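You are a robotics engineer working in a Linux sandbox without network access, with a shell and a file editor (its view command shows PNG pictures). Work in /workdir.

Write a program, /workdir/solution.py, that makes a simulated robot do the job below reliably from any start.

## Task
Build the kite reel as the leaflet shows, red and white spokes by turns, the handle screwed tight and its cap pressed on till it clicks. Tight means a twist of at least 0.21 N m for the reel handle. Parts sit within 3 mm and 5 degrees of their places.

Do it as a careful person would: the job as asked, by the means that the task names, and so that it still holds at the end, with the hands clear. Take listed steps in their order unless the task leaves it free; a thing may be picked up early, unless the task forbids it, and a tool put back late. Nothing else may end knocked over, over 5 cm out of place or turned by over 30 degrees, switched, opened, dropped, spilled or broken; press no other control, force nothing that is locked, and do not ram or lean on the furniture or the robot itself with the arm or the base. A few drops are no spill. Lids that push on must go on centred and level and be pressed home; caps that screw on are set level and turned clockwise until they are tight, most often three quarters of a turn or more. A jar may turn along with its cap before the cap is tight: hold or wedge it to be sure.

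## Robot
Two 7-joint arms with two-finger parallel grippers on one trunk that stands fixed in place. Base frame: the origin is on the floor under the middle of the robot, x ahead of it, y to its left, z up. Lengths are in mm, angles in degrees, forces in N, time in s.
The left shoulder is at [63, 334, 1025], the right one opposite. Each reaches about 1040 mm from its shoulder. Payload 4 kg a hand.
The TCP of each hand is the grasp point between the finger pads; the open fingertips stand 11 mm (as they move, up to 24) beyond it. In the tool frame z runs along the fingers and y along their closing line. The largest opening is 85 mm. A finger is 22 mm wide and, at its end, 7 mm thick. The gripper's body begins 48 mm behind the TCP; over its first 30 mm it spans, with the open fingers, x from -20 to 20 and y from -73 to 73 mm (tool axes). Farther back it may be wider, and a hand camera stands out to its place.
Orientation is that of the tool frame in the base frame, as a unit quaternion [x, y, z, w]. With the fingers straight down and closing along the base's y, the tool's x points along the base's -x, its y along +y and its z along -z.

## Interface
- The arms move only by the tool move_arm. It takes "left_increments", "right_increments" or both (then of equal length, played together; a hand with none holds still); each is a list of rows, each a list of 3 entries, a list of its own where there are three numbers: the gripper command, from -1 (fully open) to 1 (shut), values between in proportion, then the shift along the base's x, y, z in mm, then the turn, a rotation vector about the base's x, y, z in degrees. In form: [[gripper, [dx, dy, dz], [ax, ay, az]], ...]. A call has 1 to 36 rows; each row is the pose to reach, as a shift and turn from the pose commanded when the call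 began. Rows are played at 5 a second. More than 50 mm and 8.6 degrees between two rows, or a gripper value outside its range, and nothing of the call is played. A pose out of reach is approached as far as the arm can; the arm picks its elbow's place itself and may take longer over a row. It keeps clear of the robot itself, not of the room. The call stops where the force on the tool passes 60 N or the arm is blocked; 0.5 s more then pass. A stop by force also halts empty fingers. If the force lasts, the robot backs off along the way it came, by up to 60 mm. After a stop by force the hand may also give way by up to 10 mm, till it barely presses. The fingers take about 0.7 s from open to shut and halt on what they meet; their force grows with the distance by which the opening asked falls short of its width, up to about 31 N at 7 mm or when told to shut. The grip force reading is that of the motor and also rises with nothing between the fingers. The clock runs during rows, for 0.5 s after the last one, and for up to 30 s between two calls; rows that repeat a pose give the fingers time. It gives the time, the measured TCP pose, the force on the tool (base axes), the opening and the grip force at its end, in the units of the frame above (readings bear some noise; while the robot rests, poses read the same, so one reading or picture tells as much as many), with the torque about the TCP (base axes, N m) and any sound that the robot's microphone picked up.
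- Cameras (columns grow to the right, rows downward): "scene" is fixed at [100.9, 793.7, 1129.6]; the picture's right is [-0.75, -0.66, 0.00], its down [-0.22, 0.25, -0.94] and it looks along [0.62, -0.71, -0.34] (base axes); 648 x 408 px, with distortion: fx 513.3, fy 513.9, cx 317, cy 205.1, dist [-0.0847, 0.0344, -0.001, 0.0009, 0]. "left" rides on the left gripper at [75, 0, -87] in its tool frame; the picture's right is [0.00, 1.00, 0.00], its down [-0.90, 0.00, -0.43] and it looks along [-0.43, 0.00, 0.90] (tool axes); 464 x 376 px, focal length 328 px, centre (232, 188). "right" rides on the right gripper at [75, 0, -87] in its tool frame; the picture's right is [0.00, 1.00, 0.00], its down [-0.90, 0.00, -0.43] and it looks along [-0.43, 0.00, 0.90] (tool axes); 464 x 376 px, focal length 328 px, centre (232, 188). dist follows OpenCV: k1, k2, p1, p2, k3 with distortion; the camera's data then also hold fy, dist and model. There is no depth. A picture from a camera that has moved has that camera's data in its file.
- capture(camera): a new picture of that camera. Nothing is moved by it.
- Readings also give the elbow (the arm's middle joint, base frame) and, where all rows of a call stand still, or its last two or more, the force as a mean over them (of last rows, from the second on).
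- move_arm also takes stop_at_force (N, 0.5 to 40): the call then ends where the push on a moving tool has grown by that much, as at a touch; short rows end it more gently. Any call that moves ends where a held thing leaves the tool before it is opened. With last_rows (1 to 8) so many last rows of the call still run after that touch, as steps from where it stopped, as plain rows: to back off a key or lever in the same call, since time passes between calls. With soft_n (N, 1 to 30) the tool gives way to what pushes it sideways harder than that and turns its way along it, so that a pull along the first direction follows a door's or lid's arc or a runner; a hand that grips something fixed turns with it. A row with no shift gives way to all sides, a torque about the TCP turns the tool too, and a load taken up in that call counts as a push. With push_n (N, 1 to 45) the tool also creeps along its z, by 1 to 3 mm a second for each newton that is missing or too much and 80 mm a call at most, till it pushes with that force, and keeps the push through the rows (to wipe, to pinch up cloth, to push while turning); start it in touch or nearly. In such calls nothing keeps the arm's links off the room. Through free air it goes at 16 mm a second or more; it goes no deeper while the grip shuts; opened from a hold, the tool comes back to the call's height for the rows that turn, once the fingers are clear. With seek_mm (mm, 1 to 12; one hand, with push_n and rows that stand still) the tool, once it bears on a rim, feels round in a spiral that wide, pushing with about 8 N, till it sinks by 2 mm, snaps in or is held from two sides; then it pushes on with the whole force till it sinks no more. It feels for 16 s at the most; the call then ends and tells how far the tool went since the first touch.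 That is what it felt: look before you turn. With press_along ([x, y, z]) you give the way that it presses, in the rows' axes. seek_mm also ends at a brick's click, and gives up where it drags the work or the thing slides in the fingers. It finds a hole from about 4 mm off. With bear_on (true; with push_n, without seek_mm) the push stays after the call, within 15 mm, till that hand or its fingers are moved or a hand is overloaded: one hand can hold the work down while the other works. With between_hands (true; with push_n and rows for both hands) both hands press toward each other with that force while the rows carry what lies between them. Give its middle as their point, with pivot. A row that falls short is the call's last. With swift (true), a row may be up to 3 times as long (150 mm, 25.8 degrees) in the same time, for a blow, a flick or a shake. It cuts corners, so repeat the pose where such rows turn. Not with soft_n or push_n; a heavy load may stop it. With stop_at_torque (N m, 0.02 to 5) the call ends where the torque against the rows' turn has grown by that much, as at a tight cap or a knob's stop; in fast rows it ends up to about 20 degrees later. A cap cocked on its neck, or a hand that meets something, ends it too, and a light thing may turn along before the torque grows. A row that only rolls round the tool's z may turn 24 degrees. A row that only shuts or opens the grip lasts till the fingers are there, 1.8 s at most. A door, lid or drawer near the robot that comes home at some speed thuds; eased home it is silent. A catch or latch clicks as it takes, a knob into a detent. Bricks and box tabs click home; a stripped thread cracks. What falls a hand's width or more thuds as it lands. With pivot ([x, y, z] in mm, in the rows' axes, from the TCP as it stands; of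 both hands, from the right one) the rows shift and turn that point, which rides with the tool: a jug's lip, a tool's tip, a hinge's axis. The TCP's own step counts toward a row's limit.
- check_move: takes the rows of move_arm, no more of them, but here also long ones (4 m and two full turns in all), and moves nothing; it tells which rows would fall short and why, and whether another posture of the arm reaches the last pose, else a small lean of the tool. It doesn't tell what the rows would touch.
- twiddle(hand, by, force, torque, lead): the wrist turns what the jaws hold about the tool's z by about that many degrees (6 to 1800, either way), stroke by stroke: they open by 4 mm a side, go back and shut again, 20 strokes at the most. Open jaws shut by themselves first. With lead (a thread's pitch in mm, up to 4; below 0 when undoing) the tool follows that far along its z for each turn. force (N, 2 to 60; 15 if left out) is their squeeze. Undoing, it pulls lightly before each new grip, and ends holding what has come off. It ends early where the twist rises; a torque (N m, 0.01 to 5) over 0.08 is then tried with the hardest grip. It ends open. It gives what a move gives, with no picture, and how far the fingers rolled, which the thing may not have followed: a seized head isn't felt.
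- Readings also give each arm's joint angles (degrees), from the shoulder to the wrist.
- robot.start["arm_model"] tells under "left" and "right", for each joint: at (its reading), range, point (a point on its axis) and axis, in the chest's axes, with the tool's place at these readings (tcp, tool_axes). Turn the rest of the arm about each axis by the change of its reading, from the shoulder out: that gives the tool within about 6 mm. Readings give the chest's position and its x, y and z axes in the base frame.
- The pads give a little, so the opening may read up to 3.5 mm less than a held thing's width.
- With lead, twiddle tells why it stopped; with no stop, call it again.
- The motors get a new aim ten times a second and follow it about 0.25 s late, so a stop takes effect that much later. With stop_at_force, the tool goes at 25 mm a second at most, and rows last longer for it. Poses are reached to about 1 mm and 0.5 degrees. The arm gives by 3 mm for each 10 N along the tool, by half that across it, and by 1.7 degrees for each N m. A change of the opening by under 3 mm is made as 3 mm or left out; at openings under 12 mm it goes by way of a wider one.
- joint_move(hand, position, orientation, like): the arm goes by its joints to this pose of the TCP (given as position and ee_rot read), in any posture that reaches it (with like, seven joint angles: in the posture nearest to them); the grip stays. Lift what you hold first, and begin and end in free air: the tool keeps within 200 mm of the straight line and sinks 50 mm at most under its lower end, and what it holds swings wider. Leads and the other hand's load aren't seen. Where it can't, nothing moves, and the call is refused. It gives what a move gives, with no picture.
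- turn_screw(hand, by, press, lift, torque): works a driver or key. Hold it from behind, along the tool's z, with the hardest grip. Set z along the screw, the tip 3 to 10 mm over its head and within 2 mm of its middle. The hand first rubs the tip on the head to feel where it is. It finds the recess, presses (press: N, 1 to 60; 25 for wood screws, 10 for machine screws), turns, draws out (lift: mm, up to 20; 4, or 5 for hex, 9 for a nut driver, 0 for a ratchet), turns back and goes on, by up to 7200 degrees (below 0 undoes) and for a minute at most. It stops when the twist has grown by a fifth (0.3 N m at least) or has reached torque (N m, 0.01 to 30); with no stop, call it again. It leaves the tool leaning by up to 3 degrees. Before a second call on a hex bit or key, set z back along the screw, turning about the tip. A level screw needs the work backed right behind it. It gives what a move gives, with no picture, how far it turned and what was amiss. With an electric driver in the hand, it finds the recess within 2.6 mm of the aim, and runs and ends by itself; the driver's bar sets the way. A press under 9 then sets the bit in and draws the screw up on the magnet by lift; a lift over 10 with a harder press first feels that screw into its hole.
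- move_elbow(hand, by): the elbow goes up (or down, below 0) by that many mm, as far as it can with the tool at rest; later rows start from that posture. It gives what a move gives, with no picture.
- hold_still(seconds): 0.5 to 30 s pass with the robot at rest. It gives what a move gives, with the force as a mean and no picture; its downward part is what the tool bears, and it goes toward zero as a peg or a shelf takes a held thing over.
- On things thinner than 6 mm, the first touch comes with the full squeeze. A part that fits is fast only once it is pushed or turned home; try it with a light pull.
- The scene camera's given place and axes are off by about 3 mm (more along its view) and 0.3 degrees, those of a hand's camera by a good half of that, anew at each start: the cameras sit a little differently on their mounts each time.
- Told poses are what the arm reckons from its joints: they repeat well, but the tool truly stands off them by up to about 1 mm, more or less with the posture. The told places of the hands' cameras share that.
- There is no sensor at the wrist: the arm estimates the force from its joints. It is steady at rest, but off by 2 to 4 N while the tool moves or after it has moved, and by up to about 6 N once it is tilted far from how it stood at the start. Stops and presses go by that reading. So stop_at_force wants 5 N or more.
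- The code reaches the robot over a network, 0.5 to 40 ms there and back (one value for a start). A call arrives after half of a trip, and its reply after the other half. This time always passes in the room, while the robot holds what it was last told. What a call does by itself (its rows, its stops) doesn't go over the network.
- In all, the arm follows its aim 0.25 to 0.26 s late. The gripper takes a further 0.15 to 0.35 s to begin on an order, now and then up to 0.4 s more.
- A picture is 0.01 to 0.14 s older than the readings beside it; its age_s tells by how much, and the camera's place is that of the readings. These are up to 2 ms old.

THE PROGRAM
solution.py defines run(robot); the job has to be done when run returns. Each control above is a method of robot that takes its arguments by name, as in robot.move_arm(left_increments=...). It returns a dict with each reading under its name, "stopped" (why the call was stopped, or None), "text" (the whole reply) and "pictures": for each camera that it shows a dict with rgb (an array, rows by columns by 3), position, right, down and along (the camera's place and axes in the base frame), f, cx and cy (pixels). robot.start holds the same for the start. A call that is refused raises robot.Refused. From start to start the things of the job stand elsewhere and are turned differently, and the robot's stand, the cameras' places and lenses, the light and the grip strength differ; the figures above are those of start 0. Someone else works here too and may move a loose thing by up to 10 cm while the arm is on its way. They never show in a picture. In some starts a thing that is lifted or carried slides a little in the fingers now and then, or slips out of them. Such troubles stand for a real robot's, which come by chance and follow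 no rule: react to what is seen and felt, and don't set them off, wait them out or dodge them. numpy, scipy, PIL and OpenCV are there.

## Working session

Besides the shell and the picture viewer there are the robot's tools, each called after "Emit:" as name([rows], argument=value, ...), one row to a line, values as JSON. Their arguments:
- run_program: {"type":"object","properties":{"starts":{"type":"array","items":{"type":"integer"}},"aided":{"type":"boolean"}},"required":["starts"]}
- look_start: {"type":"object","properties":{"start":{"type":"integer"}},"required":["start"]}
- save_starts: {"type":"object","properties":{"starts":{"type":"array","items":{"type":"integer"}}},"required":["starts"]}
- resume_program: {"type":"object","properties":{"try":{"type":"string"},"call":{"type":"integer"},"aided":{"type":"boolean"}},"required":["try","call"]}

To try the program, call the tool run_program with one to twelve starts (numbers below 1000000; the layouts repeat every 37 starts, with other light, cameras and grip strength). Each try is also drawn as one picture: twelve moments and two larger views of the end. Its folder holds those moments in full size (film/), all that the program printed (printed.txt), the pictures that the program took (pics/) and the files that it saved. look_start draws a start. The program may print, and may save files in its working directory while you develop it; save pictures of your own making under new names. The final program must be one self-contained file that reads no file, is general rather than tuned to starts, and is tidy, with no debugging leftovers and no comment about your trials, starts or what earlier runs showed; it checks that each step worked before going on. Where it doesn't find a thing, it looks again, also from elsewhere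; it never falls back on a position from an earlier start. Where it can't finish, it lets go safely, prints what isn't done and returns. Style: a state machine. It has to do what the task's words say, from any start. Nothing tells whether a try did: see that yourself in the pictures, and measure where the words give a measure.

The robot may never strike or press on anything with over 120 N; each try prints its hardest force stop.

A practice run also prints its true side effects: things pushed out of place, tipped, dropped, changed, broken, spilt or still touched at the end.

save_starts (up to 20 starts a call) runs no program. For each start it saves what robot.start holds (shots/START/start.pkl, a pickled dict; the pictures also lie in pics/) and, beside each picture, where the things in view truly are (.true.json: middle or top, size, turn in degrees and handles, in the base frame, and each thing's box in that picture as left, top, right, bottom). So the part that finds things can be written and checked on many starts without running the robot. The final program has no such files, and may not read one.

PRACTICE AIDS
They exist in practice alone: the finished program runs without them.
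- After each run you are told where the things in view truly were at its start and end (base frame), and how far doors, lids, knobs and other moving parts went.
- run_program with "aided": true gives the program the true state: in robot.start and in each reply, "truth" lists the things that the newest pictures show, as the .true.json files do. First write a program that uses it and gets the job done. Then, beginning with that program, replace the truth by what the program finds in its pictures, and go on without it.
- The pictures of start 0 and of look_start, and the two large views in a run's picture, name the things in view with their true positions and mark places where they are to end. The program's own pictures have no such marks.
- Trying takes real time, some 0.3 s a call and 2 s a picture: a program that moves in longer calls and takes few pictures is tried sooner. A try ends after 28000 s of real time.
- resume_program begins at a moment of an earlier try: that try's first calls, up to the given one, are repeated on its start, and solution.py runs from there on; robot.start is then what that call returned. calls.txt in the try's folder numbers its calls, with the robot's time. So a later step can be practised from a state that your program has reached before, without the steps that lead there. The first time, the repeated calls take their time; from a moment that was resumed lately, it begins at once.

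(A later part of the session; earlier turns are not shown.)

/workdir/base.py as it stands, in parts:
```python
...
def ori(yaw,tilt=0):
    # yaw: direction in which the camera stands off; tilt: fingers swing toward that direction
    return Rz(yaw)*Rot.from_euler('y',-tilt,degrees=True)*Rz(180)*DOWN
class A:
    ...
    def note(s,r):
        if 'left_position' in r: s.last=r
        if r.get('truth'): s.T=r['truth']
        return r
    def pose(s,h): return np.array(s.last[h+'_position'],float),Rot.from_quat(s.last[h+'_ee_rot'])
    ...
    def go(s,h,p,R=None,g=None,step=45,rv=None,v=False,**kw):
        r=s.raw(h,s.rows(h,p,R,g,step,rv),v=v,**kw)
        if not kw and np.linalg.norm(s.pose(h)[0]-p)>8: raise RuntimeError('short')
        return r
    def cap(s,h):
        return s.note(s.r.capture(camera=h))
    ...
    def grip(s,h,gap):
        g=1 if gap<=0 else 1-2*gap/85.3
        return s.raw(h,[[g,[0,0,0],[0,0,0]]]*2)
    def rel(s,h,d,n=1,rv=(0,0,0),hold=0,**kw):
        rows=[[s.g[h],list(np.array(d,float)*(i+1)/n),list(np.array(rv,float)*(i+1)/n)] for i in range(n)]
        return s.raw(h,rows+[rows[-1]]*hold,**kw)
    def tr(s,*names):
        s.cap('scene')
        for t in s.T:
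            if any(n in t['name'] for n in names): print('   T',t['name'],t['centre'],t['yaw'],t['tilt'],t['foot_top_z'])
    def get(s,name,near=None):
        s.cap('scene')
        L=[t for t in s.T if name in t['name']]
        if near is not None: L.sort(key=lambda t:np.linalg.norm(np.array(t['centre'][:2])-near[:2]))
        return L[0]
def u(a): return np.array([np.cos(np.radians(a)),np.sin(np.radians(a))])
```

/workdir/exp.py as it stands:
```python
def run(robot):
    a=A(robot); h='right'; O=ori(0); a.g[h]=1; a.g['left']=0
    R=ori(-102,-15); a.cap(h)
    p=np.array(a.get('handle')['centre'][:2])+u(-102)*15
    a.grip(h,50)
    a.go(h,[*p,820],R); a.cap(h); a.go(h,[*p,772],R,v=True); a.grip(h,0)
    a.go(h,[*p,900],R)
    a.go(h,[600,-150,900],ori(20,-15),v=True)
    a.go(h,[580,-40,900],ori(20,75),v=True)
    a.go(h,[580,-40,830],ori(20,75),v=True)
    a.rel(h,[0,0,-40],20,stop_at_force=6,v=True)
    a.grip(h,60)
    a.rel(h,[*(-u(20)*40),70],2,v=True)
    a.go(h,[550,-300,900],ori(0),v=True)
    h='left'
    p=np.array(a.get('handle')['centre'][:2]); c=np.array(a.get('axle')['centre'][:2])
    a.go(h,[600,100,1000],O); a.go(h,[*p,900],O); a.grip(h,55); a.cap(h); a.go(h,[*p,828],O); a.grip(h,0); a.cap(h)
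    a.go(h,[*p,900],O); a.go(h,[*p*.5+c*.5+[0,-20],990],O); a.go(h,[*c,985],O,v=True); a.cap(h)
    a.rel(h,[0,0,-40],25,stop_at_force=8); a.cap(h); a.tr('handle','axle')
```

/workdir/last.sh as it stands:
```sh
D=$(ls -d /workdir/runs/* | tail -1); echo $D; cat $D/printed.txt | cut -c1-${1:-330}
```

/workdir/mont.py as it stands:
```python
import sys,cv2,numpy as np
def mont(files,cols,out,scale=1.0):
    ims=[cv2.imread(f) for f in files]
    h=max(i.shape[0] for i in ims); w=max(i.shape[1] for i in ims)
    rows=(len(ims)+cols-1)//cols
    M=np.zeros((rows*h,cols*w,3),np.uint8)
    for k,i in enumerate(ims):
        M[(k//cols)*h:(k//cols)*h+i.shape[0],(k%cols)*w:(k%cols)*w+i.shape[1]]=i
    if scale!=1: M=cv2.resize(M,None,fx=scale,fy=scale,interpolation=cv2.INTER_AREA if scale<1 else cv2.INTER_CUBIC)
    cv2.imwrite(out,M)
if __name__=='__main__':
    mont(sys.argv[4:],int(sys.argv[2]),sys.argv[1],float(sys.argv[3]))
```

```bash
cd /workdir; python3 - <<'E'
s=open('exp.py').read()
s=s.replace("    a.grip(h,50)\n","    a.tr('handle'); t=90-a.get('handle')['tilt']; R=ori(-102,-15-abs(t)*1.0)\n    a.grip(h,50)\n",1)
s=s.replace("    a.go(h,[580,-40,830],ori(20,75),v=True)\n","    a.go(h,[580,-40,840],ori(20,75),v=True); a.tr('handle')\n")
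open('exp.py','w').write(s)
E
cat base.py exp.py > solution.py
```

```text
(no output)
```

Emit:
resume_program(try="012_start0", call=215, aided=true)

```text
start 0: the program ran to its end; ended at 340 s after 34 calls; force stops 0; side effects: reel handle is still touched; picture: runs/014_start0/film.png
truly, at the start (base frame, mm): reel disc with axle middle [633.0, 148.0, 813.0], turned 1.0 degrees; reel hub middle [524.0, 453.0, 776.0], turned 42.0 degrees; drilled reel disc middle [623.0, -40.0, 757.0], turned -88.0 degrees; ball bearing middle [532.0, 353.0, 748.0], turned 68.0 degrees; brass collar middle [568.0, 435.0, 750.0], turned -90.0 degrees; red spoke middle [653.0, 495.0, 787.0], turned -90.0 degrees; white spoke middle [653.0, 447.0, 787.0], turned -90.0 degrees; red spoke middle [653.0, 303.0, 787.0], turned -90.0 degrees; white spoke middle [653.0, 399.0, 787.0], turned -90.0 degrees; red spoke middle [653.0, 351.0, 787.0], turned -90.0 degrees; white spoke middle [653.0, 255.0, 787.0], turned -90.0 degrees; reel handle middle [581.0, -283.0, 760.0], turned 90.0 degrees; handle cap middle [548.0, -234.0, 752.0], turned -179.0 degrees; reel parts board middle [688.0, 120.0, 745.0], turned -90.0 degrees
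truly, at the end (base frame, mm): reel disc with axle middle [632.0, 146.0, 813.0], turned -2.0 degrees; reel hub middle [633.0, 147.0, 791.0], turned 45.0 degrees; drilled reel disc middle [632.0, 146.0, 837.0], turned -62.0 degrees; ball bearing middle [632.0, 146.0, 851.0], turned 60.0 degrees; brass collar middle [632.0, 147.0, 862.0], turned -90.0 degrees; red spoke middle [694.0, 145.0, 791.0], turned -80.0 degrees; white spoke middle [665.0, 199.0, 791.0], turned -31.0 degrees; red spoke middle [603.0, 201.0, 791.0], turned 30.0 degrees; white spoke middle [570.0, 148.0, 791.0], turned -92.0 degrees; red spoke middle [600.0, 94.0, 791.0], turned -32.0 degrees; white spoke middle [661.0, 92.0, 791.0], turned -137.0 degrees; reel handle middle [632.0, 146.0, 923.0], turned -116.0 degrees; handle cap middle [548.0, -234.0, 752.0], turned -179.0 degrees; reel parts board middle [688.0, 120.0, 745.0], turned -90.0 degrees
9, 0.09, 0.07] gap 31.3 31.1
306.4 right [559.1, -326.7, 900.9] F [-0.3, 0.7, 1.6] T [-0.25, 0.16, -0.05] gap 31.3 30.7
310.1 right [600.3, -150.6, 899.1] F [-0.5, -0.8, -1.1] T [0.12, -0.01, 0.02] gap 31.3 30.9 [14.5, 55.6, -11.0, 47.4, 8.4, 93.0, -2.8]
313.6 right [579.8, -40.3, 901.1] F [-0.4, -0.3, 2.0] T [-0.13, 0.33, -0.1] gap 30.9 30.8 [64.3, 56.1, 36.1, 134.4, -11.9, -70.9, -30.5]
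314.6 right [580.0, -39.3, 838.5] F [0.1, -0.8, 2.1] T [-0.27, 0.44, -0.08] gap 30.9 30.7 [62.8, 67.0, 32.2, 131.4, -17.0, -77.0, -33.4]
   T reel handle [594.0, -34.0, 828.0] -116.0 1 [778.0, 878.0]
   T handle cap [548.0, -234.0, 752.0] -179.0 0 [744.0, 761.0]
319.2 right [580.6, -39.9, 804.3] F [-1.1, 0.1, 3.7] T [-0.37, 0.38, -0.13] gap 30.9 31.1 [61.9, 72.5, 29.9, 128.9, -19.6, -79.6, -34.2] stopped in row 20 (right hand): the force on the tool changed by as much as was asked; the commanded pose now lies on the row's line, as far along as the tool got
320.7 right [580.6, -39.9, 804.3] F [-1.2, 0.2, 3.5] T [-0.38, 0.39, -0.17] gap 60.1 0.1
321.6 right [542.1, -53.8, 873.7] F [0.3, -0.3, 3.7] T [-0.2, 0.58, -0.01] gap 60.1 0.0 [64.7, 61.4, 31.8, 140.0, -16.8, -80.4, -32.5]
324.8 right [549.9, -299.2, 901.7] F [-1.0, 1.1, 0.4] T [-0.19, -0.04, 0.14] gap 60.1 0.0 [-5.7, 33.5, -14.3, 89.5, 8.9, 58.1, -10.9]
326.8 left [600.3, 100.4, 999.4] F [1.4, -0.3, -0.4] T [0.23, 0.21, 0.07] gap 42.4 0.1
328.2 left [593.0, -35.6, 900.4] F [0.8, 0.3, -0.4] T [0.09, 0.02, -0.05] gap 42.4 0.1
329.5 left [593.8, -35.3, 900.2] F [0.1, -0.7, 0.6] T [0.08, -0.19, 0.1] gap 54.4 0.0
330.6 left [593.8, -35.3, 829.2] F [0.6, -2.5, -0.2] T [0.45, -0.06, -0.04] gap 54.4 0.0
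332.1 left [594.1, -35.0, 828.7] F [0.3, -1.8, 0.9] T [0.26, 0.03, 0.1] gap 31.9 30.7
333.1 left [594.1, -35.1, 899.3] F [0.3, -0.4, -0.6] T [0.1, -0.12, 0.2] gap 31.9 30.4
334.2 left [612.2, 35.2, 990.9] F [1.6, -0.1, -0.7] T [0.27, 0.36, 0.11] gap 31.9 30.7
335.3 left [632.3, 145.8, 984.4] F [-0.1, -1.3, -0.3] T [0.26, -0.09, 0.08] gap 31.9 30.9 [16.2, 43.7, -3.7, 53.0, 2.5, 83.6, -19.0]
340.1 left [632.0, 146.2, 958.5] F [-0.3, 0.8, 0.4] T [-0.17, -0.04, 0.2] gap 31.9 30.8 stopped in row 21 (left hand): the force on the tool changed by as much as was asked; the commanded pose now lies on the row's line, as far along as the tool got
   T reel disc with axle [632.0, 146.0, 813.0] -2.0 0 [744.0, 881.0]
   T reel handle [632.0, 146.0, 923.0] -116.0 0 [874.0, 973.0]
   T handle cap [548.0, -234.0, 752.0] -179.0 0 [744.0, 761.0]
```

```bash
cd /workdir; D=$(ls -d runs/* | tail -1); tail -1 $D/calls.txt; grep "T reel" $D/printed.txt
```

```text
249 340.2 s capture
   T reel handle [562.0, -313.0, 759.0] 175.0 104 [725.0, 793.0]
   T reel handle [594.0, -34.0, 828.0] -116.0 1 [778.0, 878.0]
   T reel disc with axle [632.0, 146.0, 813.0] -2.0 0 [744.0, 881.0]
   T reel handle [632.0, 146.0, 923.0] -116.0 0 [874.0, 973.0]
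```

```bash
cd /workdir; cat > exp.py <<'E'
def run(robot):
    a=A(robot); h='left'; O=ori(0); a.g[h]=1
    def tw(**k):
        r=a.note(robot.twiddle(hand=h,**k))
        extra=[l for l in r['text'].split('\n') if not l.startswith(('left_','right_','chest','clock','right joints'))]
        print(r['clock'],k,r[h+'_position'],r[h+'_ee_rot'],r[h+'_ft_force'],r[h+'_wrist_torque'],r[h+'_finger_gap'],extra,[x for x in r if not x.startswith(('left_','right_','chest'))])
        a.tr('reel handle','axle')
    tw(by=360,force=15,torque=0.3,lead=1.5); a.cap(h)
    tw(by=720,force=15,torque=0.3,lead=1.5); a.cap(h)
    tw(by=720,force=15,torque=0.3,lead=1.5); a.cap(h)
E
cat base.py exp.py > solution.py
```

```text
(no output)
```

Emit:
resume_program(try="014_start0", call=249, aided=true)

```text
start 0: the program ran to its end; ended at 484 s after 9 calls; force stops 0; side effects: none; picture: runs/015_start0/film.png
truly, at the start (base frame, mm): reel disc with axle middle [633.0, 148.0, 813.0], turned 1.0 degrees; reel hub middle [524.0, 453.0, 776.0], turned 42.0 degrees; drilled reel disc middle [623.0, -40.0, 757.0], turned -88.0 degrees; ball bearing middle [532.0, 353.0, 748.0], turned 68.0 degrees; brass collar middle [568.0, 435.0, 750.0], turned -90.0 degrees; red spoke middle [653.0, 495.0, 787.0], turned -90.0 degrees; white spoke middle [653.0, 447.0, 787.0], turned -90.0 degrees; red spoke middle [653.0, 303.0, 787.0], turned -90.0 degrees; white spoke middle [653.0, 399.0, 787.0], turned -90.0 degrees; red spoke middle [653.0, 351.0, 787.0], turned -90.0 degrees; white spoke middle [653.0, 255.0, 787.0], turned -90.0 degrees; reel handle middle [581.0, -283.0, 760.0], turned 90.0 degrees; handle cap middle [548.0, -234.0, 752.0], turned -179.0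 degrees; reel parts board middle [688.0, 120.0, 745.0], turned -90.0 degrees
truly, at the end (base frame, mm): reel disc with axle middle [634.0, 150.0, 813.0], turned -167.0 degrees; reel hub middle [634.0, 150.0, 791.0], turned -119.0 degrees; drilled reel disc middle [633.0, 150.0, 837.0], turned 133.0 degrees; ball bearing middle [633.0, 150.0, 851.0], turned -106.0 degrees; brass collar middle [634.0, 150.0, 862.0], turned 103.0 degrees; red spoke middle [573.0, 136.0, 791.0], turned 115.0 degrees; white spoke middle [616.0, 90.0, 791.0], turned 164.0 degrees; red spoke middle [676.0, 104.0, 791.0], turned -136.0 degrees; red spoke middle [652.0, 209.0, 791.0], turned 163.0 degrees; white spoke middle [592.0, 195.0, 791.0], turned 58.0 degrees; reel handle middle [634.0, 150.0, 917.0], turned 37.0 degrees; handle cap middle [548.0, -234.0, 752.0], turned -179.0 degrees; reel parts board middle [688.0, 120.0, 745.0], turned -90.0 degrees
362.8 {'by': 360, 'force': 15, 'torque': 0.3, 'lead': 1.5} [633.7, 147.8, 957.2] [0.006, 1.0, -0.002, 0.0] [0.3, -0.6, 1.8] [-0.01, 0.12, -0.02] 47.7 ['fingers rolled: 360.0', 'strokes: 3'] ['stopped', 'text', 'clock', 'fingers rolled', 'strokes', 'truth', 'pictures']
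   T reel disc with axle [634.0, 148.0, 813.0] -4.0 0 [744.0, 881.0]
   T reel handle [634.0, 148.0, 922.0] -117.0 0 [872.0, 971.0]
423.2 {'by': 720, 'force': 15, 'torque': 0.3, 'lead': 1.5} [634.0, 147.7, 955.6] [0.009, 1.0, 0.003, -0.003] [0.2, -1.5, 1.6] [0.28, 0.07, -0.13] 47.7 ['fingers rolled: 720.0', 'strokes: 5'] ['stopped', 'text', 'clock', 'fingers rolled', 'strokes', 'truth', 'pictures']
   T reel disc with axle [634.0, 148.0, 813.0] -4.0 0 [744.0, 881.0]
   T reel handle [634.0, 148.0, 919.0] -117.0 0 [869.0, 968.0]
483.9 {'by': 720, 'force': 15, 'torque': 0.3, 'lead': 1.5} [634.3, 149.3, 955.5] [0.098, 0.995, 0.003, -0.002] [1.0, -0.5, 0.0] [0.2, 0.2, -0.02] 47.2 ['fingers rolled: 550.0', 'strokes: 6'] ['stopped', 'text', 'clock', 'fingers rolled', 'strokes', 'truth', 'pictures']
   T reel disc with axle [634.0, 150.0, 813.0] -167.0 0 [744.0, 881.0]
   T reel handle [634.0, 150.0, 917.0] 37.0 0 [868.0, 967.0]
```

```bash
cd /workdir; ./last.sh 700
```

```text
/workdir/runs/015_start0
362.8 {'by': 360, 'force': 15, 'torque': 0.3, 'lead': 1.5} [633.7, 147.8, 957.2] [0.006, 1.0, -0.002, 0.0] [0.3, -0.6, 1.8] [-0.01, 0.12, -0.02] 47.7 ['fingers rolled: 360.0', 'strokes: 3'] ['stopped', 'text', 'clock', 'fingers rolled', 'strokes', 'truth', 'pictures']
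   T reel disc with axle [634.0, 148.0, 813.0] -4.0 0 [744.0, 881.0]
   T reel handle [634.0, 148.0, 922.0] -117.0 0 [872.0, 971.0]
423.2 {'by': 720, 'force': 15, 'torque': 0.3, 'lead': 1.5} [634.0, 147.7, 955.6] [0.009, 1.0, 0.003, -0.003] [0.2, -1.5, 1.6] [0.28, 0.07, -0.13] 47.7 ['fingers rolled: 720.0', 'strokes: 5'] ['stopped', 'text', 'clock', 'fingers rolled', 'strokes', 'truth', 'pictures']
   T reel disc with axle [634.0, 148.0, 813.0] -4.0 0 [744.0, 881.0]
   T reel handle [634.0, 148.0, 919.0] -117.0 0 [869.0, 968.0]
483.9 {'by': 720, 'force': 15, 'torque': 0.3, 'lead': 1.5} [634.3, 149.3, 955.5] [0.098, 0.995, 0.003, -0.002] [1.0, -0.5, 0.0] [0.2, 0.2, -0.02] 47.2 ['fingers rolled: 550.0', 'strokes: 6'] ['stopped', 'text', 'clock', 'fingers rolled', 'strokes', 'truth', 'pictures']
   T reel disc with axle [634.0, 150.0, 813.0] -167.0 0 [744.0, 881.0]
   T reel handle [634.0, 150.0, 917.0] 37.0 0 [868.0, 967.0]
```

```bash
cd /workdir; tail -1 runs/015_start0/calls.txt; cat > exp.py <<'E'
def run(robot):
    a=A(robot); h='left'; O=ori(0); a.g[h]=0
    c=np.array(a.get('axle')['centre'][:2])
    a.go(h,[*c,955],ori(60)); a.grip(h,0)
    a.rel(h,[0,0,0],4,push_n=30)
    for i in range(14):
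        a.rel(h,[0,0,0],2,rv=[0,0,-8],hold=3,push_n=30)
        a.cap('scene'); print('      yaw',(a.pose(h)[1]*O.inv()).as_rotvec(degrees=True)[2].round(1),[(t['yaw'],t['centre']) for t in a.T if t['name'] in('reel handle','reel disc with axle')])
E
cat base.py exp.py > solution.py
```

```text
258 484.0 s capture
```

Emit:
resume_program(try="015_start0", call=258, aided=true)

```text
start 0: the program ran to its end; ended at 500 s after 32 calls; force stops 0; side effects: reel handle is still touched; picture: runs/016_start0/film.png
truly, at the start (base frame, mm): reel disc with axle middle [633.0, 148.0, 813.0], turned 1.0 degrees; reel hub middle [524.0, 453.0, 776.0], turned 42.0 degrees; drilled reel disc middle [623.0, -40.0, 757.0], turned -88.0 degrees; ball bearing middle [532.0, 353.0, 748.0], turned 68.0 degrees; brass collar middle [568.0, 435.0, 750.0], turned -90.0 degrees; red spoke middle [653.0, 495.0, 787.0], turned -90.0 degrees; white spoke middle [653.0, 447.0, 787.0], turned -90.0 degrees; red spoke middle [653.0, 303.0, 787.0], turned -90.0 degrees; white spoke middle [653.0, 399.0, 787.0], turned -90.0 degrees; red spoke middle [653.0, 351.0, 787.0], turned -90.0 degrees; white spoke middle [653.0, 255.0, 787.0], turned -90.0 degrees; reel handle middle [581.0, -283.0, 760.0], turned 90.0 degrees; handle cap middle [548.0, -234.0, 752.0], turned -179.0 degrees; reel parts board middle [688.0, 120.0, 745.0], turned -90.0 degrees
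truly, at the end (base frame, mm): reel disc with axle middle [634.0, 150.0, 813.0], turned -167.0 degrees; reel hub middle [634.0, 150.0, 791.0], turned -119.0 degrees; drilled reel disc middle [633.0, 150.0, 837.0], turned 133.0 degrees; ball bearing middle [633.0, 149.0, 851.0], turned -106.0 degrees; brass collar middle [634.0, 149.0, 862.0], turned 103.0 degrees; red spoke middle [573.0, 136.0, 791.0], turned 115.0 degrees; white spoke middle [615.0, 90.0, 791.0], turned 164.0 degrees; red spoke middle [676.0, 104.0, 791.0], turned -136.0 degrees; red spoke middle [652.0, 209.0, 791.0], turned 163.0 degrees; white spoke middle [592.0, 195.0, 791.0], turned 58.0 degrees; reel handle middle [634.0, 150.0, 917.0], turned 37.0 degrees; handle cap middle [548.0, -234.0, 752.0], turned -179.0 degrees; reel parts board middle [688.0, 120.0, 745.0], turned -90.0 degrees
[1.8, -0.2, 21.8] T [0.23, 0.17, 0.19] gap 31.9 30.7 left hand out of reach, approached as far as the arm can: row 1 (row 1: joint 7 at its end (1 is at the shoulder); short by 0.0 mm and 4.0 degrees)
      yaw 130.3 [(-167.0, [634.0, 150.0, 813.0]), (37.0, [634.0, 150.0, 917.0])]
495.4 left [633.7, 149.5, 948.5] F [1.6, -0.3, 22.0] T [0.24, 0.15, 0.19] gap 31.9 30.4 left hand out of reach, approached as far as the arm can: row 1 (row 1: joint 7 at its end (1 is at the shoulder); short by 0.0 mm and 4.0 degrees)
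      yaw 130.3 [(-167.0, [634.0, 150.0, 813.0]), (37.0, [634.0, 150.0, 917.0])]
496.1 left [633.7, 149.5, 948.5] F [1.8, -0.2, 22.0] T [0.21, 0.17, 0.18] gap 31.9 31.1 left hand out of reach, approached as far as the arm can: row 1 (row 1: joint 7 at its end (1 is at the shoulder); short by 0.0 mm and 4.0 degrees)
      yaw 130.3 [(-167.0, [634.0, 150.0, 813.0]), (37.0, [634.0, 150.0, 917.0])]
496.9 left [633.7, 149.5, 948.5] F [1.8, -0.5, 21.7] T [0.25, 0.17, 0.17] gap 31.9 30.9 left hand out of reach, approached as far as the arm can: row 1 (row 1: joint 7 at its end (1 is at the shoulder); short by 0.0 mm and 4.0 degrees)
      yaw 130.3 [(-167.0, [634.0, 150.0, 813.0]), (37.0, [634.0, 150.0, 917.0])]
497.6 left [633.7, 149.5, 948.5] F [1.9, -0.3, 21.8] T [0.24, 0.2, 0.17] gap 31.9 31.0 left hand out of reach, approached as far as the arm can: row 1 (row 1: joint 7 at its end (1 is at the shoulder); short by 0.0 mm and 4.0 degrees)
      yaw 130.3 [(-167.0, [634.0, 150.0, 813.0]), (37.0, [634.0, 150.0, 917.0])]
498.4 left [633.7, 149.5, 948.5] F [1.7, -0.6, 21.8] T [0.26, 0.19, 0.19] gap 31.9 30.6 left hand out of reach, approached as far as the arm can: row 1 (row 1: joint 7 at its end (1 is at the shoulder); short by 0.0 mm and 4.0 degrees)
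      yaw 130.3 [(-167.0, [634.0, 150.0, 813.0]), (37.0, [634.0, 150.0, 917.0])]
499.1 left [633.7, 149.5, 948.5] F [1.8, -0.5, 21.7] T [0.25, 0.19, 0.17] gap 31.9 30.8 left hand out of reach, approached as far as the arm can: row 1 (row 1: joint 7 at its end (1 is at the shoulder); short by 0.0 mm and 4.0 degrees)
      yaw 130.3 [(-167.0, [634.0, 150.0, 813.0]), (37.0, [634.0, 150.0, 917.0])]
499.9 left [633.7, 149.5, 948.5] F [1.4, -0.3, 21.8] T [0.23, 0.13, 0.17] gap 31.9 30.7 left hand out of reach, approached as far as the arm can: row 1 (row 1: joint 7 at its end (1 is at the shoulder); short by 0.0 mm and 4.0 degrees)
      yaw 130.3 [(-167.0, [634.0, 150.0, 813.0]), (37.0, [634.0, 150.0, 917.0])]
```

```bash
cd /workdir; ./last.sh 220 | head -22
```

```text
/workdir/runs/016_start0
486.7 left [633.3, 150.0, 954.9] F [0.9, -0.3, 0.3] T [0.18, 0.32, 0.14] gap 42.0 0.0 left hand out of reach, approached as far as the arm can: row 6 (row 6: joint 6, 7 at its end (1 is at the shoulder); short by 1.0 mm 
488.0 left [633.3, 150.0, 955.0] F [0.9, -0.1, 0.2] T [0.17, 0.32, 0.14] gap 31.9 30.4
489.3 left [633.5, 149.5, 952.1] F [0.8, 0.8, 22.9] T [0.25, 0.31, 0.13] gap 31.9 30.7
490.0 left [633.7, 149.4, 950.0] F [2.5, -0.6, 22.9] T [0.27, 0.19, 0.29] gap 31.9 31.2 left hand out of reach, approached as far as the arm can: row 1 (row 1: joint 7 at its end (1 is at the shoulder); short by 0.0 mm a
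      yaw 130.3 [(-167.0, [634.0, 150.0, 813.0]), (37.0, [634.0, 150.0, 917.0])]
490.8 left [633.8, 149.6, 948.5] F [1.8, -0.6, 21.8] T [0.3, 0.17, 0.18] gap 31.9 30.7 left hand out of reach, approached as far as the arm can: row 1 (row 1: joint 7 at its end (1 is at the shoulder); short by 0.0 mm an
      yaw 130.3 [(-167.0, [634.0, 150.0, 813.0]), (37.0, [634.0, 150.0, 917.0])]
491.6 left [633.8, 149.6, 948.5] F [1.8, -0.3, 22.0] T [0.25, 0.17, 0.17] gap 31.9 30.6 left hand out of reach, approached as far as the arm can: row 1 (row 1: joint 7 at its end (1 is at the shoulder); short by 0.0 mm a
      yaw 130.3 [(-167.0, [634.0, 150.0, 813.0]), (37.0, [634.0, 150.0, 917.0])]
492.3 left [633.8, 149.6, 948.5] F [1.7, -0.4, 21.9] T [0.26, 0.16, 0.19] gap 31.9 30.6 left hand out of reach, approached as far as the arm can: row 1 (row 1: joint 7 at its end (1 is at the shoulder); short by 0.0 mm a
      yaw 130.3 [(-167.0, [634.0, 150.0, 813.0]), (37.0, [634.0, 150.0, 917.0])]
493.1 left [633.8, 149.5, 948.5] F [1.9, -0.4, 22.2] T [0.24, 0.19, 0.2] gap 31.9 30.5 left hand out of reach, approached as far as the arm can: row 1 (row 1: joint 7 at its end (1 is at the shoulder); short by 0.0 mm an
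      yaw 130.3 [(-167.0, [634.0, 150.0, 813.0]), (37.0, [634.0, 150.0, 917.0])]
493.8 left [633.8, 149.5, 948.5] F [1.7, -0.3, 21.8] T [0.22, 0.15, 0.19] gap 31.9 30.8 left hand out of reach, approached as far as the arm can: row 1 (row 1: joint 7 at its end (1 is at the shoulder); short by 0.0 mm a
      yaw 130.3 [(-167.0, [634.0, 150.0, 813.0]), (37.0, [634.0, 150.0, 917.0])]
494.6 left [633.7, 149.5, 948.5] F [1.8, -0.2, 21.8] T [0.23, 0.17, 0.19] gap 31.9 30.7 left hand out of reach, approached as far as the arm can: row 1 (row 1: joint 7 at its end (1 is at the shoulder); short by 0.0 mm a
      yaw 130.3 [(-167.0, [634.0, 150.0, 813.0]), (37.0, [634.0, 150.0, 917.0])]
495.4 left [633.7, 149.5, 948.5] F [1.6, -0.3, 22.0] T [0.24, 0.15, 0.19] gap 31.9 30.4 left hand out of reach, approached as far as the arm can: row 1 (row 1: joint 7 at its end (1 is at the shoulder); short by 0.0 mm a
      yaw 130.3 [(-167.0, [634.0, 150.0, 813.0]), (37.0, [634.0, 150.0, 917.0])]
496.1 left [633.7, 149.5, 948.5] F [1.8, -0.2, 22.0] T [0.21, 0.17, 0.18] gap 31.9 31.1 left hand out of reach, approached as far as the arm can: row 1 (row 1: joint 7 at its end (1 is at the shoulder); short by 0.0 mm a
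      yaw 130.3 [(-167.0, [634.0, 150.0, 813.0]), (37.0, [634.0, 150.0, 917.0])]
```

```bash
cd /workdir; cat > exp.py <<'E'
def run(robot):
    a=A(robot); h='left'; O=ori(0); a.g[h]=0; a.g['right']=0
    print(robot.start['left_joint angles'])
    c=np.array(a.get('axle')['centre'][:2])
    y0=(a.pose(h)[1]*O.inv()).as_rotvec(degrees=True)[2]
    a.go(h,[*c,955],rv=[0,0,(60-y0)%360],v=True)
    r='right'; a.grip(r,0)
    p=c-u(40)*68
    R=ori(40,60); tip=R.apply([0,0,24])
    a.go(r,[*(p-u(40)*80),900],R,v=True); a.go(r,np.array([*p,860])-tip,R,v=True); a.cap(r)
    a.rel(r,[0,0,-25],12,stop_at_force=6)
    a.rel(r,[0,0,0],6,push_n=25,bear_on=True,press_along=[0,0,-1]); a.cap(r); a.tr('axle')
    a.grip(h,0)
    for i in range(12):
        a.rel(h,[0,0,0],2,rv=[0,0,-8],hold=2)
        a.cap('scene'); print('      yaw',(a.pose(h)[1]*O.inv()).as_rotvec(degrees=True)[2].round(1),[(t['yaw'],t['centre']) for t in a.T if t['name'] in('reel handle','reel disc with axle')],a.last['right_ft_force'])
    a.grip(h,45); a.cap(h)
E
cat base.py exp.py > solution.py
```

```text
(no output)
```

Emit:
resume_program(try="015_start0", call=258, aided=true)

```text
start 0: the program ran to its end; ended at 520 s after 37 calls; force stops 0; side effects: reel cheek is still touched; picture: runs/017_start0/film.png
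truly, at the start (base frame, mm): reel disc with axle middle [633.0, 148.0, 813.0], turned 1.0 degrees; reel hub middle [524.0, 453.0, 776.0], turned 42.0 degrees; drilled reel disc middle [623.0, -40.0, 757.0], turned -88.0 degrees; ball bearing middle [532.0, 353.0, 748.0], turned 68.0 degrees; brass collar middle [568.0, 435.0, 750.0], turned -90.0 degrees; red spoke middle [653.0, 495.0, 787.0], turned -90.0 degrees; white spoke middle [653.0, 447.0, 787.0], turned -90.0 degrees; red spoke middle [653.0, 303.0, 787.0], turned -90.0 degrees; white spoke middle [653.0, 399.0, 787.0], turned -90.0 degrees; red spoke middle [653.0, 351.0, 787.0], turned -90.0 degrees; white spoke middle [653.0, 255.0, 787.0], turned -90.0 degrees; reel handle middle [581.0, -283.0, 760.0], turned 90.0 degrees; handle cap middle [548.0, -234.0, 752.0], turned -179.0 degrees; reel parts board middle [688.0, 120.0, 745.0], turned -90.0 degrees
truly, at the end (base frame, mm): reel disc with axle middle [641.0, 147.0, 813.0], turned -173.0 degrees; reel hub middle [641.0, 147.0, 791.0], turned -125.0 degrees; drilled reel disc middle [641.0, 147.0, 837.0], turned 127.0 degrees; ball bearing middle [641.0, 147.0, 851.0], turned -112.0 degrees; brass collar middle [641.0, 147.0, 862.0], turned 96.0 degrees; red spoke middle [580.0, 139.0, 791.0], turned 109.0 degrees; white spoke middle [618.0, 90.0, 791.0], turned 158.0 degrees; red spoke middle [679.0, 98.0, 791.0], turned -141.0 degrees; white spoke middle [703.0, 155.0, 791.0], turned 97.0 degrees; red spoke middle [665.0, 204.0, 791.0], turned 157.0 degrees; white spoke middle [604.0, 197.0, 791.0], turned 52.0 degrees; reel handle middle [641.0, 147.0, 917.0], turned 12.0 degrees; handle cap middle [548.0, -234.0, 752.0], turned -179.0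 degrees; reel parts board middle [688.0, 120.0, 745.0], turned -90.0 degrees
, -0.05] gap 0.0 20.9
   T reel disc with axle [634.0, 150.0, 813.0] -167.0 0 [744.0, 881.0]
501.9 left [633.6, 149.9, 956.3] F [1.7, -2.4, 2.0] T [0.29, 0.37, 0.15] gap 31.5 31.0
503.2 left [633.8, 150.1, 956.2] F [2.4, -2.1, 1.9] T [0.08, -0.12, 0.19] gap 30.9 30.6
      yaw 52.5 [(-167.0, [634.0, 150.0, 813.0]), (36.0, [634.0, 150.0, 917.0])] [-7.6, -5.2, 24.3]
504.6 left [633.8, 150.1, 956.1] F [3.6, -1.1, 1.2] T [0.01, 0.02, 0.35] gap 31.3 31.2
      yaw 44.5 [(-167.0, [634.0, 150.0, 813.0]), (31.0, [634.0, 150.0, 917.0])] [-6.6, -4.6, 24.2]
505.9 left [633.9, 150.1, 955.9] F [4.4, -1.4, 1.3] T [0.11, 0.26, 0.47] gap 31.3 30.8
      yaw 36.7 [(-167.0, [635.0, 150.0, 813.0]), (25.0, [635.0, 150.0, 917.0])] [-6.5, -4.5, 23.7]
507.3 left [634.1, 149.9, 955.9] F [3.0, -1.3, 2.0] T [-0.12, 0.1, 0.25] gap 31.5 30.3
      yaw 28.5 [(-168.0, [635.0, 150.0, 813.0]), (19.0, [635.0, 150.0, 917.0])] [-6.7, -4.0, 23.7]
508.6 left [632.7, 149.6, 955.7] F [-0.7, -1.8, 0.5] T [0.18, 0.08, 0.36] gap 31.9 30.8
      yaw 20.5 [(-168.0, [635.0, 151.0, 813.0]), (19.0, [635.0, 151.0, 917.0])] [-5.8, -3.2, 23.7]
510.0 left [634.4, 150.3, 955.4] F [1.4, -0.9, -0.2] T [-0.03, -0.07, 0.03] gap 31.5 30.8
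      yaw 12.1 [(-168.0, [635.0, 151.0, 813.0]), (19.0, [635.0, 151.0, 917.0])] [-6.5, -3.3, 24.1]
511.3 left [633.4, 150.5, 955.8] F [0.0, 1.4, 1.6] T [0.3, 0.18, 0.43] gap 30.9 30.3
      yaw 4.6 [(-168.0, [636.0, 151.0, 813.0]), (19.0, [636.0, 151.0, 917.0])] [-5.4, -2.7, 23.3]
512.7 left [633.9, 149.9, 955.7] F [0.6, -0.4, 2.2] T [0.3, 0.07, 0.54] gap 31.5 31.4
      yaw -3.2 [(-169.0, [638.0, 150.0, 813.0]), (17.0, [638.0, 150.0, 917.0])] [-4.3, -1.6, 23.4]
514.0 left [633.1, 150.5, 955.6] F [0.1, 1.8, 1.5] T [0.22, 0.06, 0.39] gap 31.9 30.3
      yaw -11.5 [(-170.0, [638.0, 150.0, 813.0]), (16.0, [638.0, 150.0, 917.0])] [-3.0, -1.1, 23.2]
515.4 left [633.9, 151.0, 955.7] F [-0.4, 1.8, 1.3] T [0.18, 0.09, 0.18] gap 31.9 31.3
      yaw -19.6 [(-170.0, [639.0, 149.0, 813.0]), (15.0, [639.0, 149.0, 917.0])] [-4.1, -1.7, 24.4]
516.7 left [634.3, 151.5, 955.7] F [0.4, 2.6, 2.0] T [0.22, 0.09, 0.18] gap 31.3 30.8
      yaw -27.7 [(-171.0, [639.0, 149.0, 813.0]), (15.0, [639.0, 149.0, 917.0])] [-3.0, -1.1, 23.9]
518.1 left [635.6, 150.2, 955.6] F [4.2, 0.8, 1.7] T [0.15, 0.19, 0.43] gap 31.3 30.8
      yaw -35.2 [(-173.0, [641.0, 147.0, 813.0]), (13.0, [641.0, 147.0, 917.0])] [-2.8, -0.8, 24.2]
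519.6 left [634.1, 149.9, 955.8] F [1.0, 1.0, 0.1] T [-0.03, 0.03, 0.15] gap 45.1 0.1
```

```bash
cd /workdir; ./last.sh 260 | head -22
```

```text
/workdir/runs/017_start0
[2.3, 49.6, -38.4, 55.4, 28.6, 83.3, 158.0]
491.0 left [634.5, 150.1, 954.6] F [1.8, -1.0, 0.0] T [0.24, 0.21, 0.09] gap 42.0 0.0 [24.6, 44.5, 16.4, 57.6, -11.3, 79.2, -70.9]
492.7 right [550.4, -299.9, 900.3] F [-0.5, -0.1, 0.6] T [-0.05, 0.09, 0.08] gap 0.0 24.5
495.3 right [520.0, 55.0, 899.9] F [0.2, -0.7, 3.5] T [-0.28, 0.28, 0.02] gap 0.0 23.2 [44.4, 37.2, 6.2, 128.6, 3.0, -45.6, -5.1]
496.2 right [567.1, 93.0, 871.8] F [-1.3, 0.7, 2.0] T [-0.24, 0.23, -0.1] gap 0.0 24.0 [44.1, 44.4, 6.8, 117.6, 5.0, -42.0, -7.2]
498.8 right [566.7, 93.1, 857.1] F [-0.5, 1.0, 4.1] T [-0.48, 0.52, -0.04] gap 0.0 21.2 stopped in row 10 (right hand): the force on the tool changed by as much as was asked; the commanded pose now lies on the row's line, as far along as the tool got
500.5 right [566.9, 92.9, 856.4] F [-8.5, -5.9, 24.9] T [-0.35, 0.36, -0.05] gap 0.0 20.9
   T reel disc with axle [634.0, 150.0, 813.0] -167.0 0 [744.0, 881.0]
501.9 left [633.6, 149.9, 956.3] F [1.7, -2.4, 2.0] T [0.29, 0.37, 0.15] gap 31.5 31.0
503.2 left [633.8, 150.1, 956.2] F [2.4, -2.1, 1.9] T [0.08, -0.12, 0.19] gap 30.9 30.6
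      yaw 52.5 [(-167.0, [634.0, 150.0, 813.0]), (36.0, [634.0, 150.0, 917.0])] [-7.6, -5.2, 24.3]
504.6 left [633.8, 150.1, 956.1] F [3.6, -1.1, 1.2] T [0.01, 0.02, 0.35] gap 31.3 31.2
      yaw 44.5 [(-167.0, [634.0, 150.0, 813.0]), (31.0, [634.0, 150.0, 917.0])] [-6.6, -4.6, 24.2]
505.9 left [633.9, 150.1, 955.9] F [4.4, -1.4, 1.3] T [0.11, 0.26, 0.47] gap 31.3 30.8
      yaw 36.7 [(-167.0, [635.0, 150.0, 813.0]), (25.0, [635.0, 150.0, 917.0])] [-6.5, -4.5, 23.7]
507.3 left [634.1, 149.9, 955.9] F [3.0, -1.3, 2.0] T [-0.12, 0.1, 0.25] gap 31.5 30.3
      yaw 28.5 [(-168.0, [635.0, 150.0, 813.0]), (19.0, [635.0, 150.0, 917.0])] [-6.7, -4.0, 23.7]
508.6 left [632.7, 149.6, 955.7] F [-0.7, -1.8, 0.5] T [0.18, 0.08, 0.36] gap 31.9 30.8
      yaw 20.5 [(-168.0, [635.0, 151.0, 813.0]), (19.0, [635.0, 151.0, 917.0])] [-5.8, -3.2, 23.7]
510.0 left [634.4, 150.3, 955.4] F [1.4, -0.9, -0.2] T [-0.03, -0.07, 0.03] gap 31.5 30.8
      yaw 12.1 [(-168.0, [635.0, 151.0, 813.0]), (19.0, [635.0, 151.0, 917.0])] [-6.5, -3.3, 24.1]
```

```bash
cd /workdir; cat > exp.py <<'E'
def run(robot):
    a=A(robot); h='left'; O=ori(0); a.g[h]=0; r='right'; a.g[r]=1
    a.rel(r,[-30,-30,50],2); a.rel(h,[0,0,50],2); a.cap(h); a.go(h,[600,350,1020],O)
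    p=np.array(a.get('cap')['centre'][:2])
    a.go(r,[*p,900],O); a.grip(r,52); a.go(r,[*p,810],O); a.cap(r); a.go(r,[*p,769],O); a.cap(r); a.grip(r,0); a.cap(r)
    a.go(r,[*p,810],O); a.go(r,[580,-20,810],O); a.go(r,[580,-20,780],O); a.rel(r,[0,0,-16],8,stop_at_force=6); a.grip(r,52)
    a.rel(r,[0,0,100],3); a.go(r,[550,-300,950],O)
    p=np.array(a.get('cap')['centre'][:2]); c=np.array(a.get('axle')['centre'][:2])
    a.go(h,[500,150,1030],O); a.go(h,[*p,1000],O); a.go(h,[*p,810],O); a.grip(h,52); a.go(h,[*p,770],O); a.grip(h,0); a.cap(h)
    a.go(h,[*p,1005],O); a.go(h,[*c,1005],O,v=True); a.cap(h); a.tr('cap')
    a.rel(h,[0,0,-25],12,stop_at_force=8); a.tr('cap'); a.cap(h)
    a.rel(h,[0,0,-10],10,stop_at_force=15); a.tr('cap')
    a.grip(h,50); a.rel(h,[0,0,30],2); a.cap(h); a.grip(h,0); a.tr('cap')
    a.rel(h,[0,0,-30],15,stop_at_force=8); a.tr('cap')
    a.rel(h,[0,0,0],12,push_n=20); a.tr('cap')
    a.rel(h,[0,0,0],12,push_n=35); a.tr('cap')
    a.rel(h,[0,0,30],2); a.grip(h,60); a.cap(h)
    a.go(h,[600,350,1020],O)
E
cat base.py exp.py > solution.py
```

```text
(no output)
```

Emit:
resume_program(try="017_start0", call=295, aided=true)

```text
start 0: the program ran to its end; ended at 577 s after 53 calls; force stops 0; side effects: none; picture: runs/018_start0/film.png
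truly, at the start (base frame, mm): reel disc with axle middle [633.0, 148.0, 813.0], turned 1.0 degrees; reel hub middle [524.0, 453.0, 776.0], turned 42.0 degrees; drilled reel disc middle [623.0, -40.0, 757.0], turned -88.0 degrees; ball bearing middle [532.0, 353.0, 748.0], turned 68.0 degrees; brass collar middle [568.0, 435.0, 750.0], turned -90.0 degrees; red spoke middle [653.0, 495.0, 787.0], turned -90.0 degrees; white spoke middle [653.0, 447.0, 787.0], turned -90.0 degrees; red spoke middle [653.0, 303.0, 787.0], turned -90.0 degrees; white spoke middle [653.0, 399.0, 787.0], turned -90.0 degrees; red spoke middle [653.0, 351.0, 787.0], turned -90.0 degrees; white spoke middle [653.0, 255.0, 787.0], turned -90.0 degrees; reel handle middle [581.0, -283.0, 760.0], turned 90.0 degrees; handle cap middle [548.0, -234.0, 752.0], turned -179.0 degrees; reel parts board middle [688.0, 120.0, 745.0], turned -90.0 degrees
truly, at the end (base frame, mm): reel disc with axle middle [640.0, 145.0, 813.0], turned -173.0 degrees; reel hub middle [640.0, 146.0, 791.0], turned -125.0 degrees; drilled reel disc middle [640.0, 146.0, 837.0], turned 127.0 degrees; ball bearing middle [640.0, 145.0, 851.0], turned -112.0 degrees; brass collar middle [640.0, 145.0, 862.0], turned 96.0 degrees; red spoke middle [579.0, 138.0, 791.0], turned 109.0 degrees; white spoke middle [616.0, 88.0, 791.0], turned 158.0 degrees; red spoke middle [678.0, 96.0, 791.0], turned -141.0 degrees; white spoke middle [702.0, 153.0, 791.0], turned 97.0 degrees; red spoke middle [664.0, 203.0, 791.0], turned 157.0 degrees; white spoke middle [603.0, 195.0, 791.0], turned 52.0 degrees; reel handle middle [640.0, 145.0, 917.0], turned 12.0 degrees; handle cap middle [640.0, 145.0, 966.0], turned -179.0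 degrees; reel parts board middle [688.0, 120.0, 745.0], turned -90.0 degrees
0.03, -0.25, 0.04] gap 52.5 0.1
543.1 left [499.9, 150.0, 1029.6] F [0.9, 0.0, 0.2] T [0.1, 0.29, -0.09] gap 42.0 0.0
544.7 left [580.5, -19.5, 1000.0] F [0.7, -0.3, 0.5] T [-0.06, 0.19, 0.17] gap 42.0 0.1
546.4 left [579.6, -20.3, 810.2] F [0.8, -1.5, 0.0] T [0.29, 0.1, 0.11] gap 42.0 0.0
547.5 left [579.6, -20.3, 810.2] F [0.7, -1.3, 0.0] T [0.26, 0.07, 0.1] gap 52.1 0.2
548.9 left [580.7, -20.0, 770.6] F [0.9, -1.0, 0.8] T [0.18, 0.24, 0.14] gap 52.1 0.1
551.2 left [580.8, -20.1, 770.8] F [0.5, -0.5, 2.8] T [0.17, 0.27, 0.15] gap 31.5 30.8
553.0 left [579.7, -19.6, 1004.7] F [1.0, -0.9, -0.4] T [0.25, 0.24, 0.1] gap 31.5 31.3
554.3 left [639.1, 145.4, 1004.9] F [-0.4, -1.5, -1.2] T [0.43, -0.1, 0.1] gap 31.5 31.1 [17.4, 44.4, -0.3, 47.7, 0.1, 88.0, -17.6]
   T handle cap [639.0, 146.0, 986.0] -179.0 0 [978.0, 995.0]
557.5 left [640.3, 145.7, 985.8] F [1.6, -0.2, 3.0] T [0.13, 0.21, 0.18] gap 31.5 30.9 stopped in row 12 (left hand): the force on the tool changed by as much as was asked; the commanded pose now lies on the row's line, as far along as the tool got
   T handle cap [640.0, 146.0, 968.0] -179.0 0 [959.0, 976.0]
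560.1 left [640.0, 145.6, 984.7] F [1.2, -0.9, 12.4] T [0.1, 0.26, 0.17] gap 31.5 31.3 heard: snap
   T handle cap [640.0, 146.0, 966.0] -179.0 0 [958.0, 975.0]
561.9 left [640.0, 145.6, 984.8] F [1.6, -0.8, 0.8] T [0.13, 0.25, 0.16] gap 50.4 0.1
562.8 left [639.7, 145.8, 1006.2] F [0.9, -0.5, -0.1] T [0.17, 0.27, 0.06] gap 50.4 0.1
564.7 left [639.6, 145.3, 1005.8] F [0.7, -1.4, -0.1] T [0.45, 0.35, 0.12] gap 0.0 17.0
   T handle cap [640.0, 146.0, 966.0] -179.0 0 [958.0, 975.0]
566.9 left [639.2, 145.4, 998.6] F [0.7, -1.3, 1.5] T [0.54, 0.25, 0.04] gap 0.0 16.2 stopped in row 8 (left hand): the force on the tool changed by as much as was asked; the commanded pose now lies on the row's line, as far along as the tool got
   T handle cap [640.0, 146.0, 966.0] -179.0 0 [958.0, 975.0]
569.9 left [639.3, 145.4, 998.5] F [-2.8, 0.2, 20.3] T [0.57, 0.45, 0.05] gap 0.0 20.3
   T handle cap [640.0, 146.0, 966.0] -179.0 0 [958.0, 975.0]
572.9 left [639.4, 145.3, 998.3] F [-4.8, 1.1, 34.8] T [0.61, 0.63, 0.04] gap 0.0 20.7
   T handle cap [640.0, 145.0, 966.0] -179.0 0 [958.0, 975.0]
573.8 left [639.5, 145.6, 1001.8] F [0.6, -1.1, -0.2] T [0.28, 0.09, -0.04] gap 0.0 16.8
575.5 left [639.3, 145.8, 1002.0] F [1.2, -0.9, -0.3] T [0.25, 0.13, -0.05] gap 60.1 0.2
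577.1 left [599.9, 349.5, 1020.6] F [1.1, -0.5, 0.5] T [0.26, 0.07, -0.01] gap 60.1 0.1
```

```bash
cd /workdir; D=$(ls -d runs/* | tail -1); python3 mont.py v/m1.png 5 .75 $(ls $D/pics/*right.png | tail -n 3) $(ls $D/pics/*left.png | tail -n 6)
```

```text
(no output)
```

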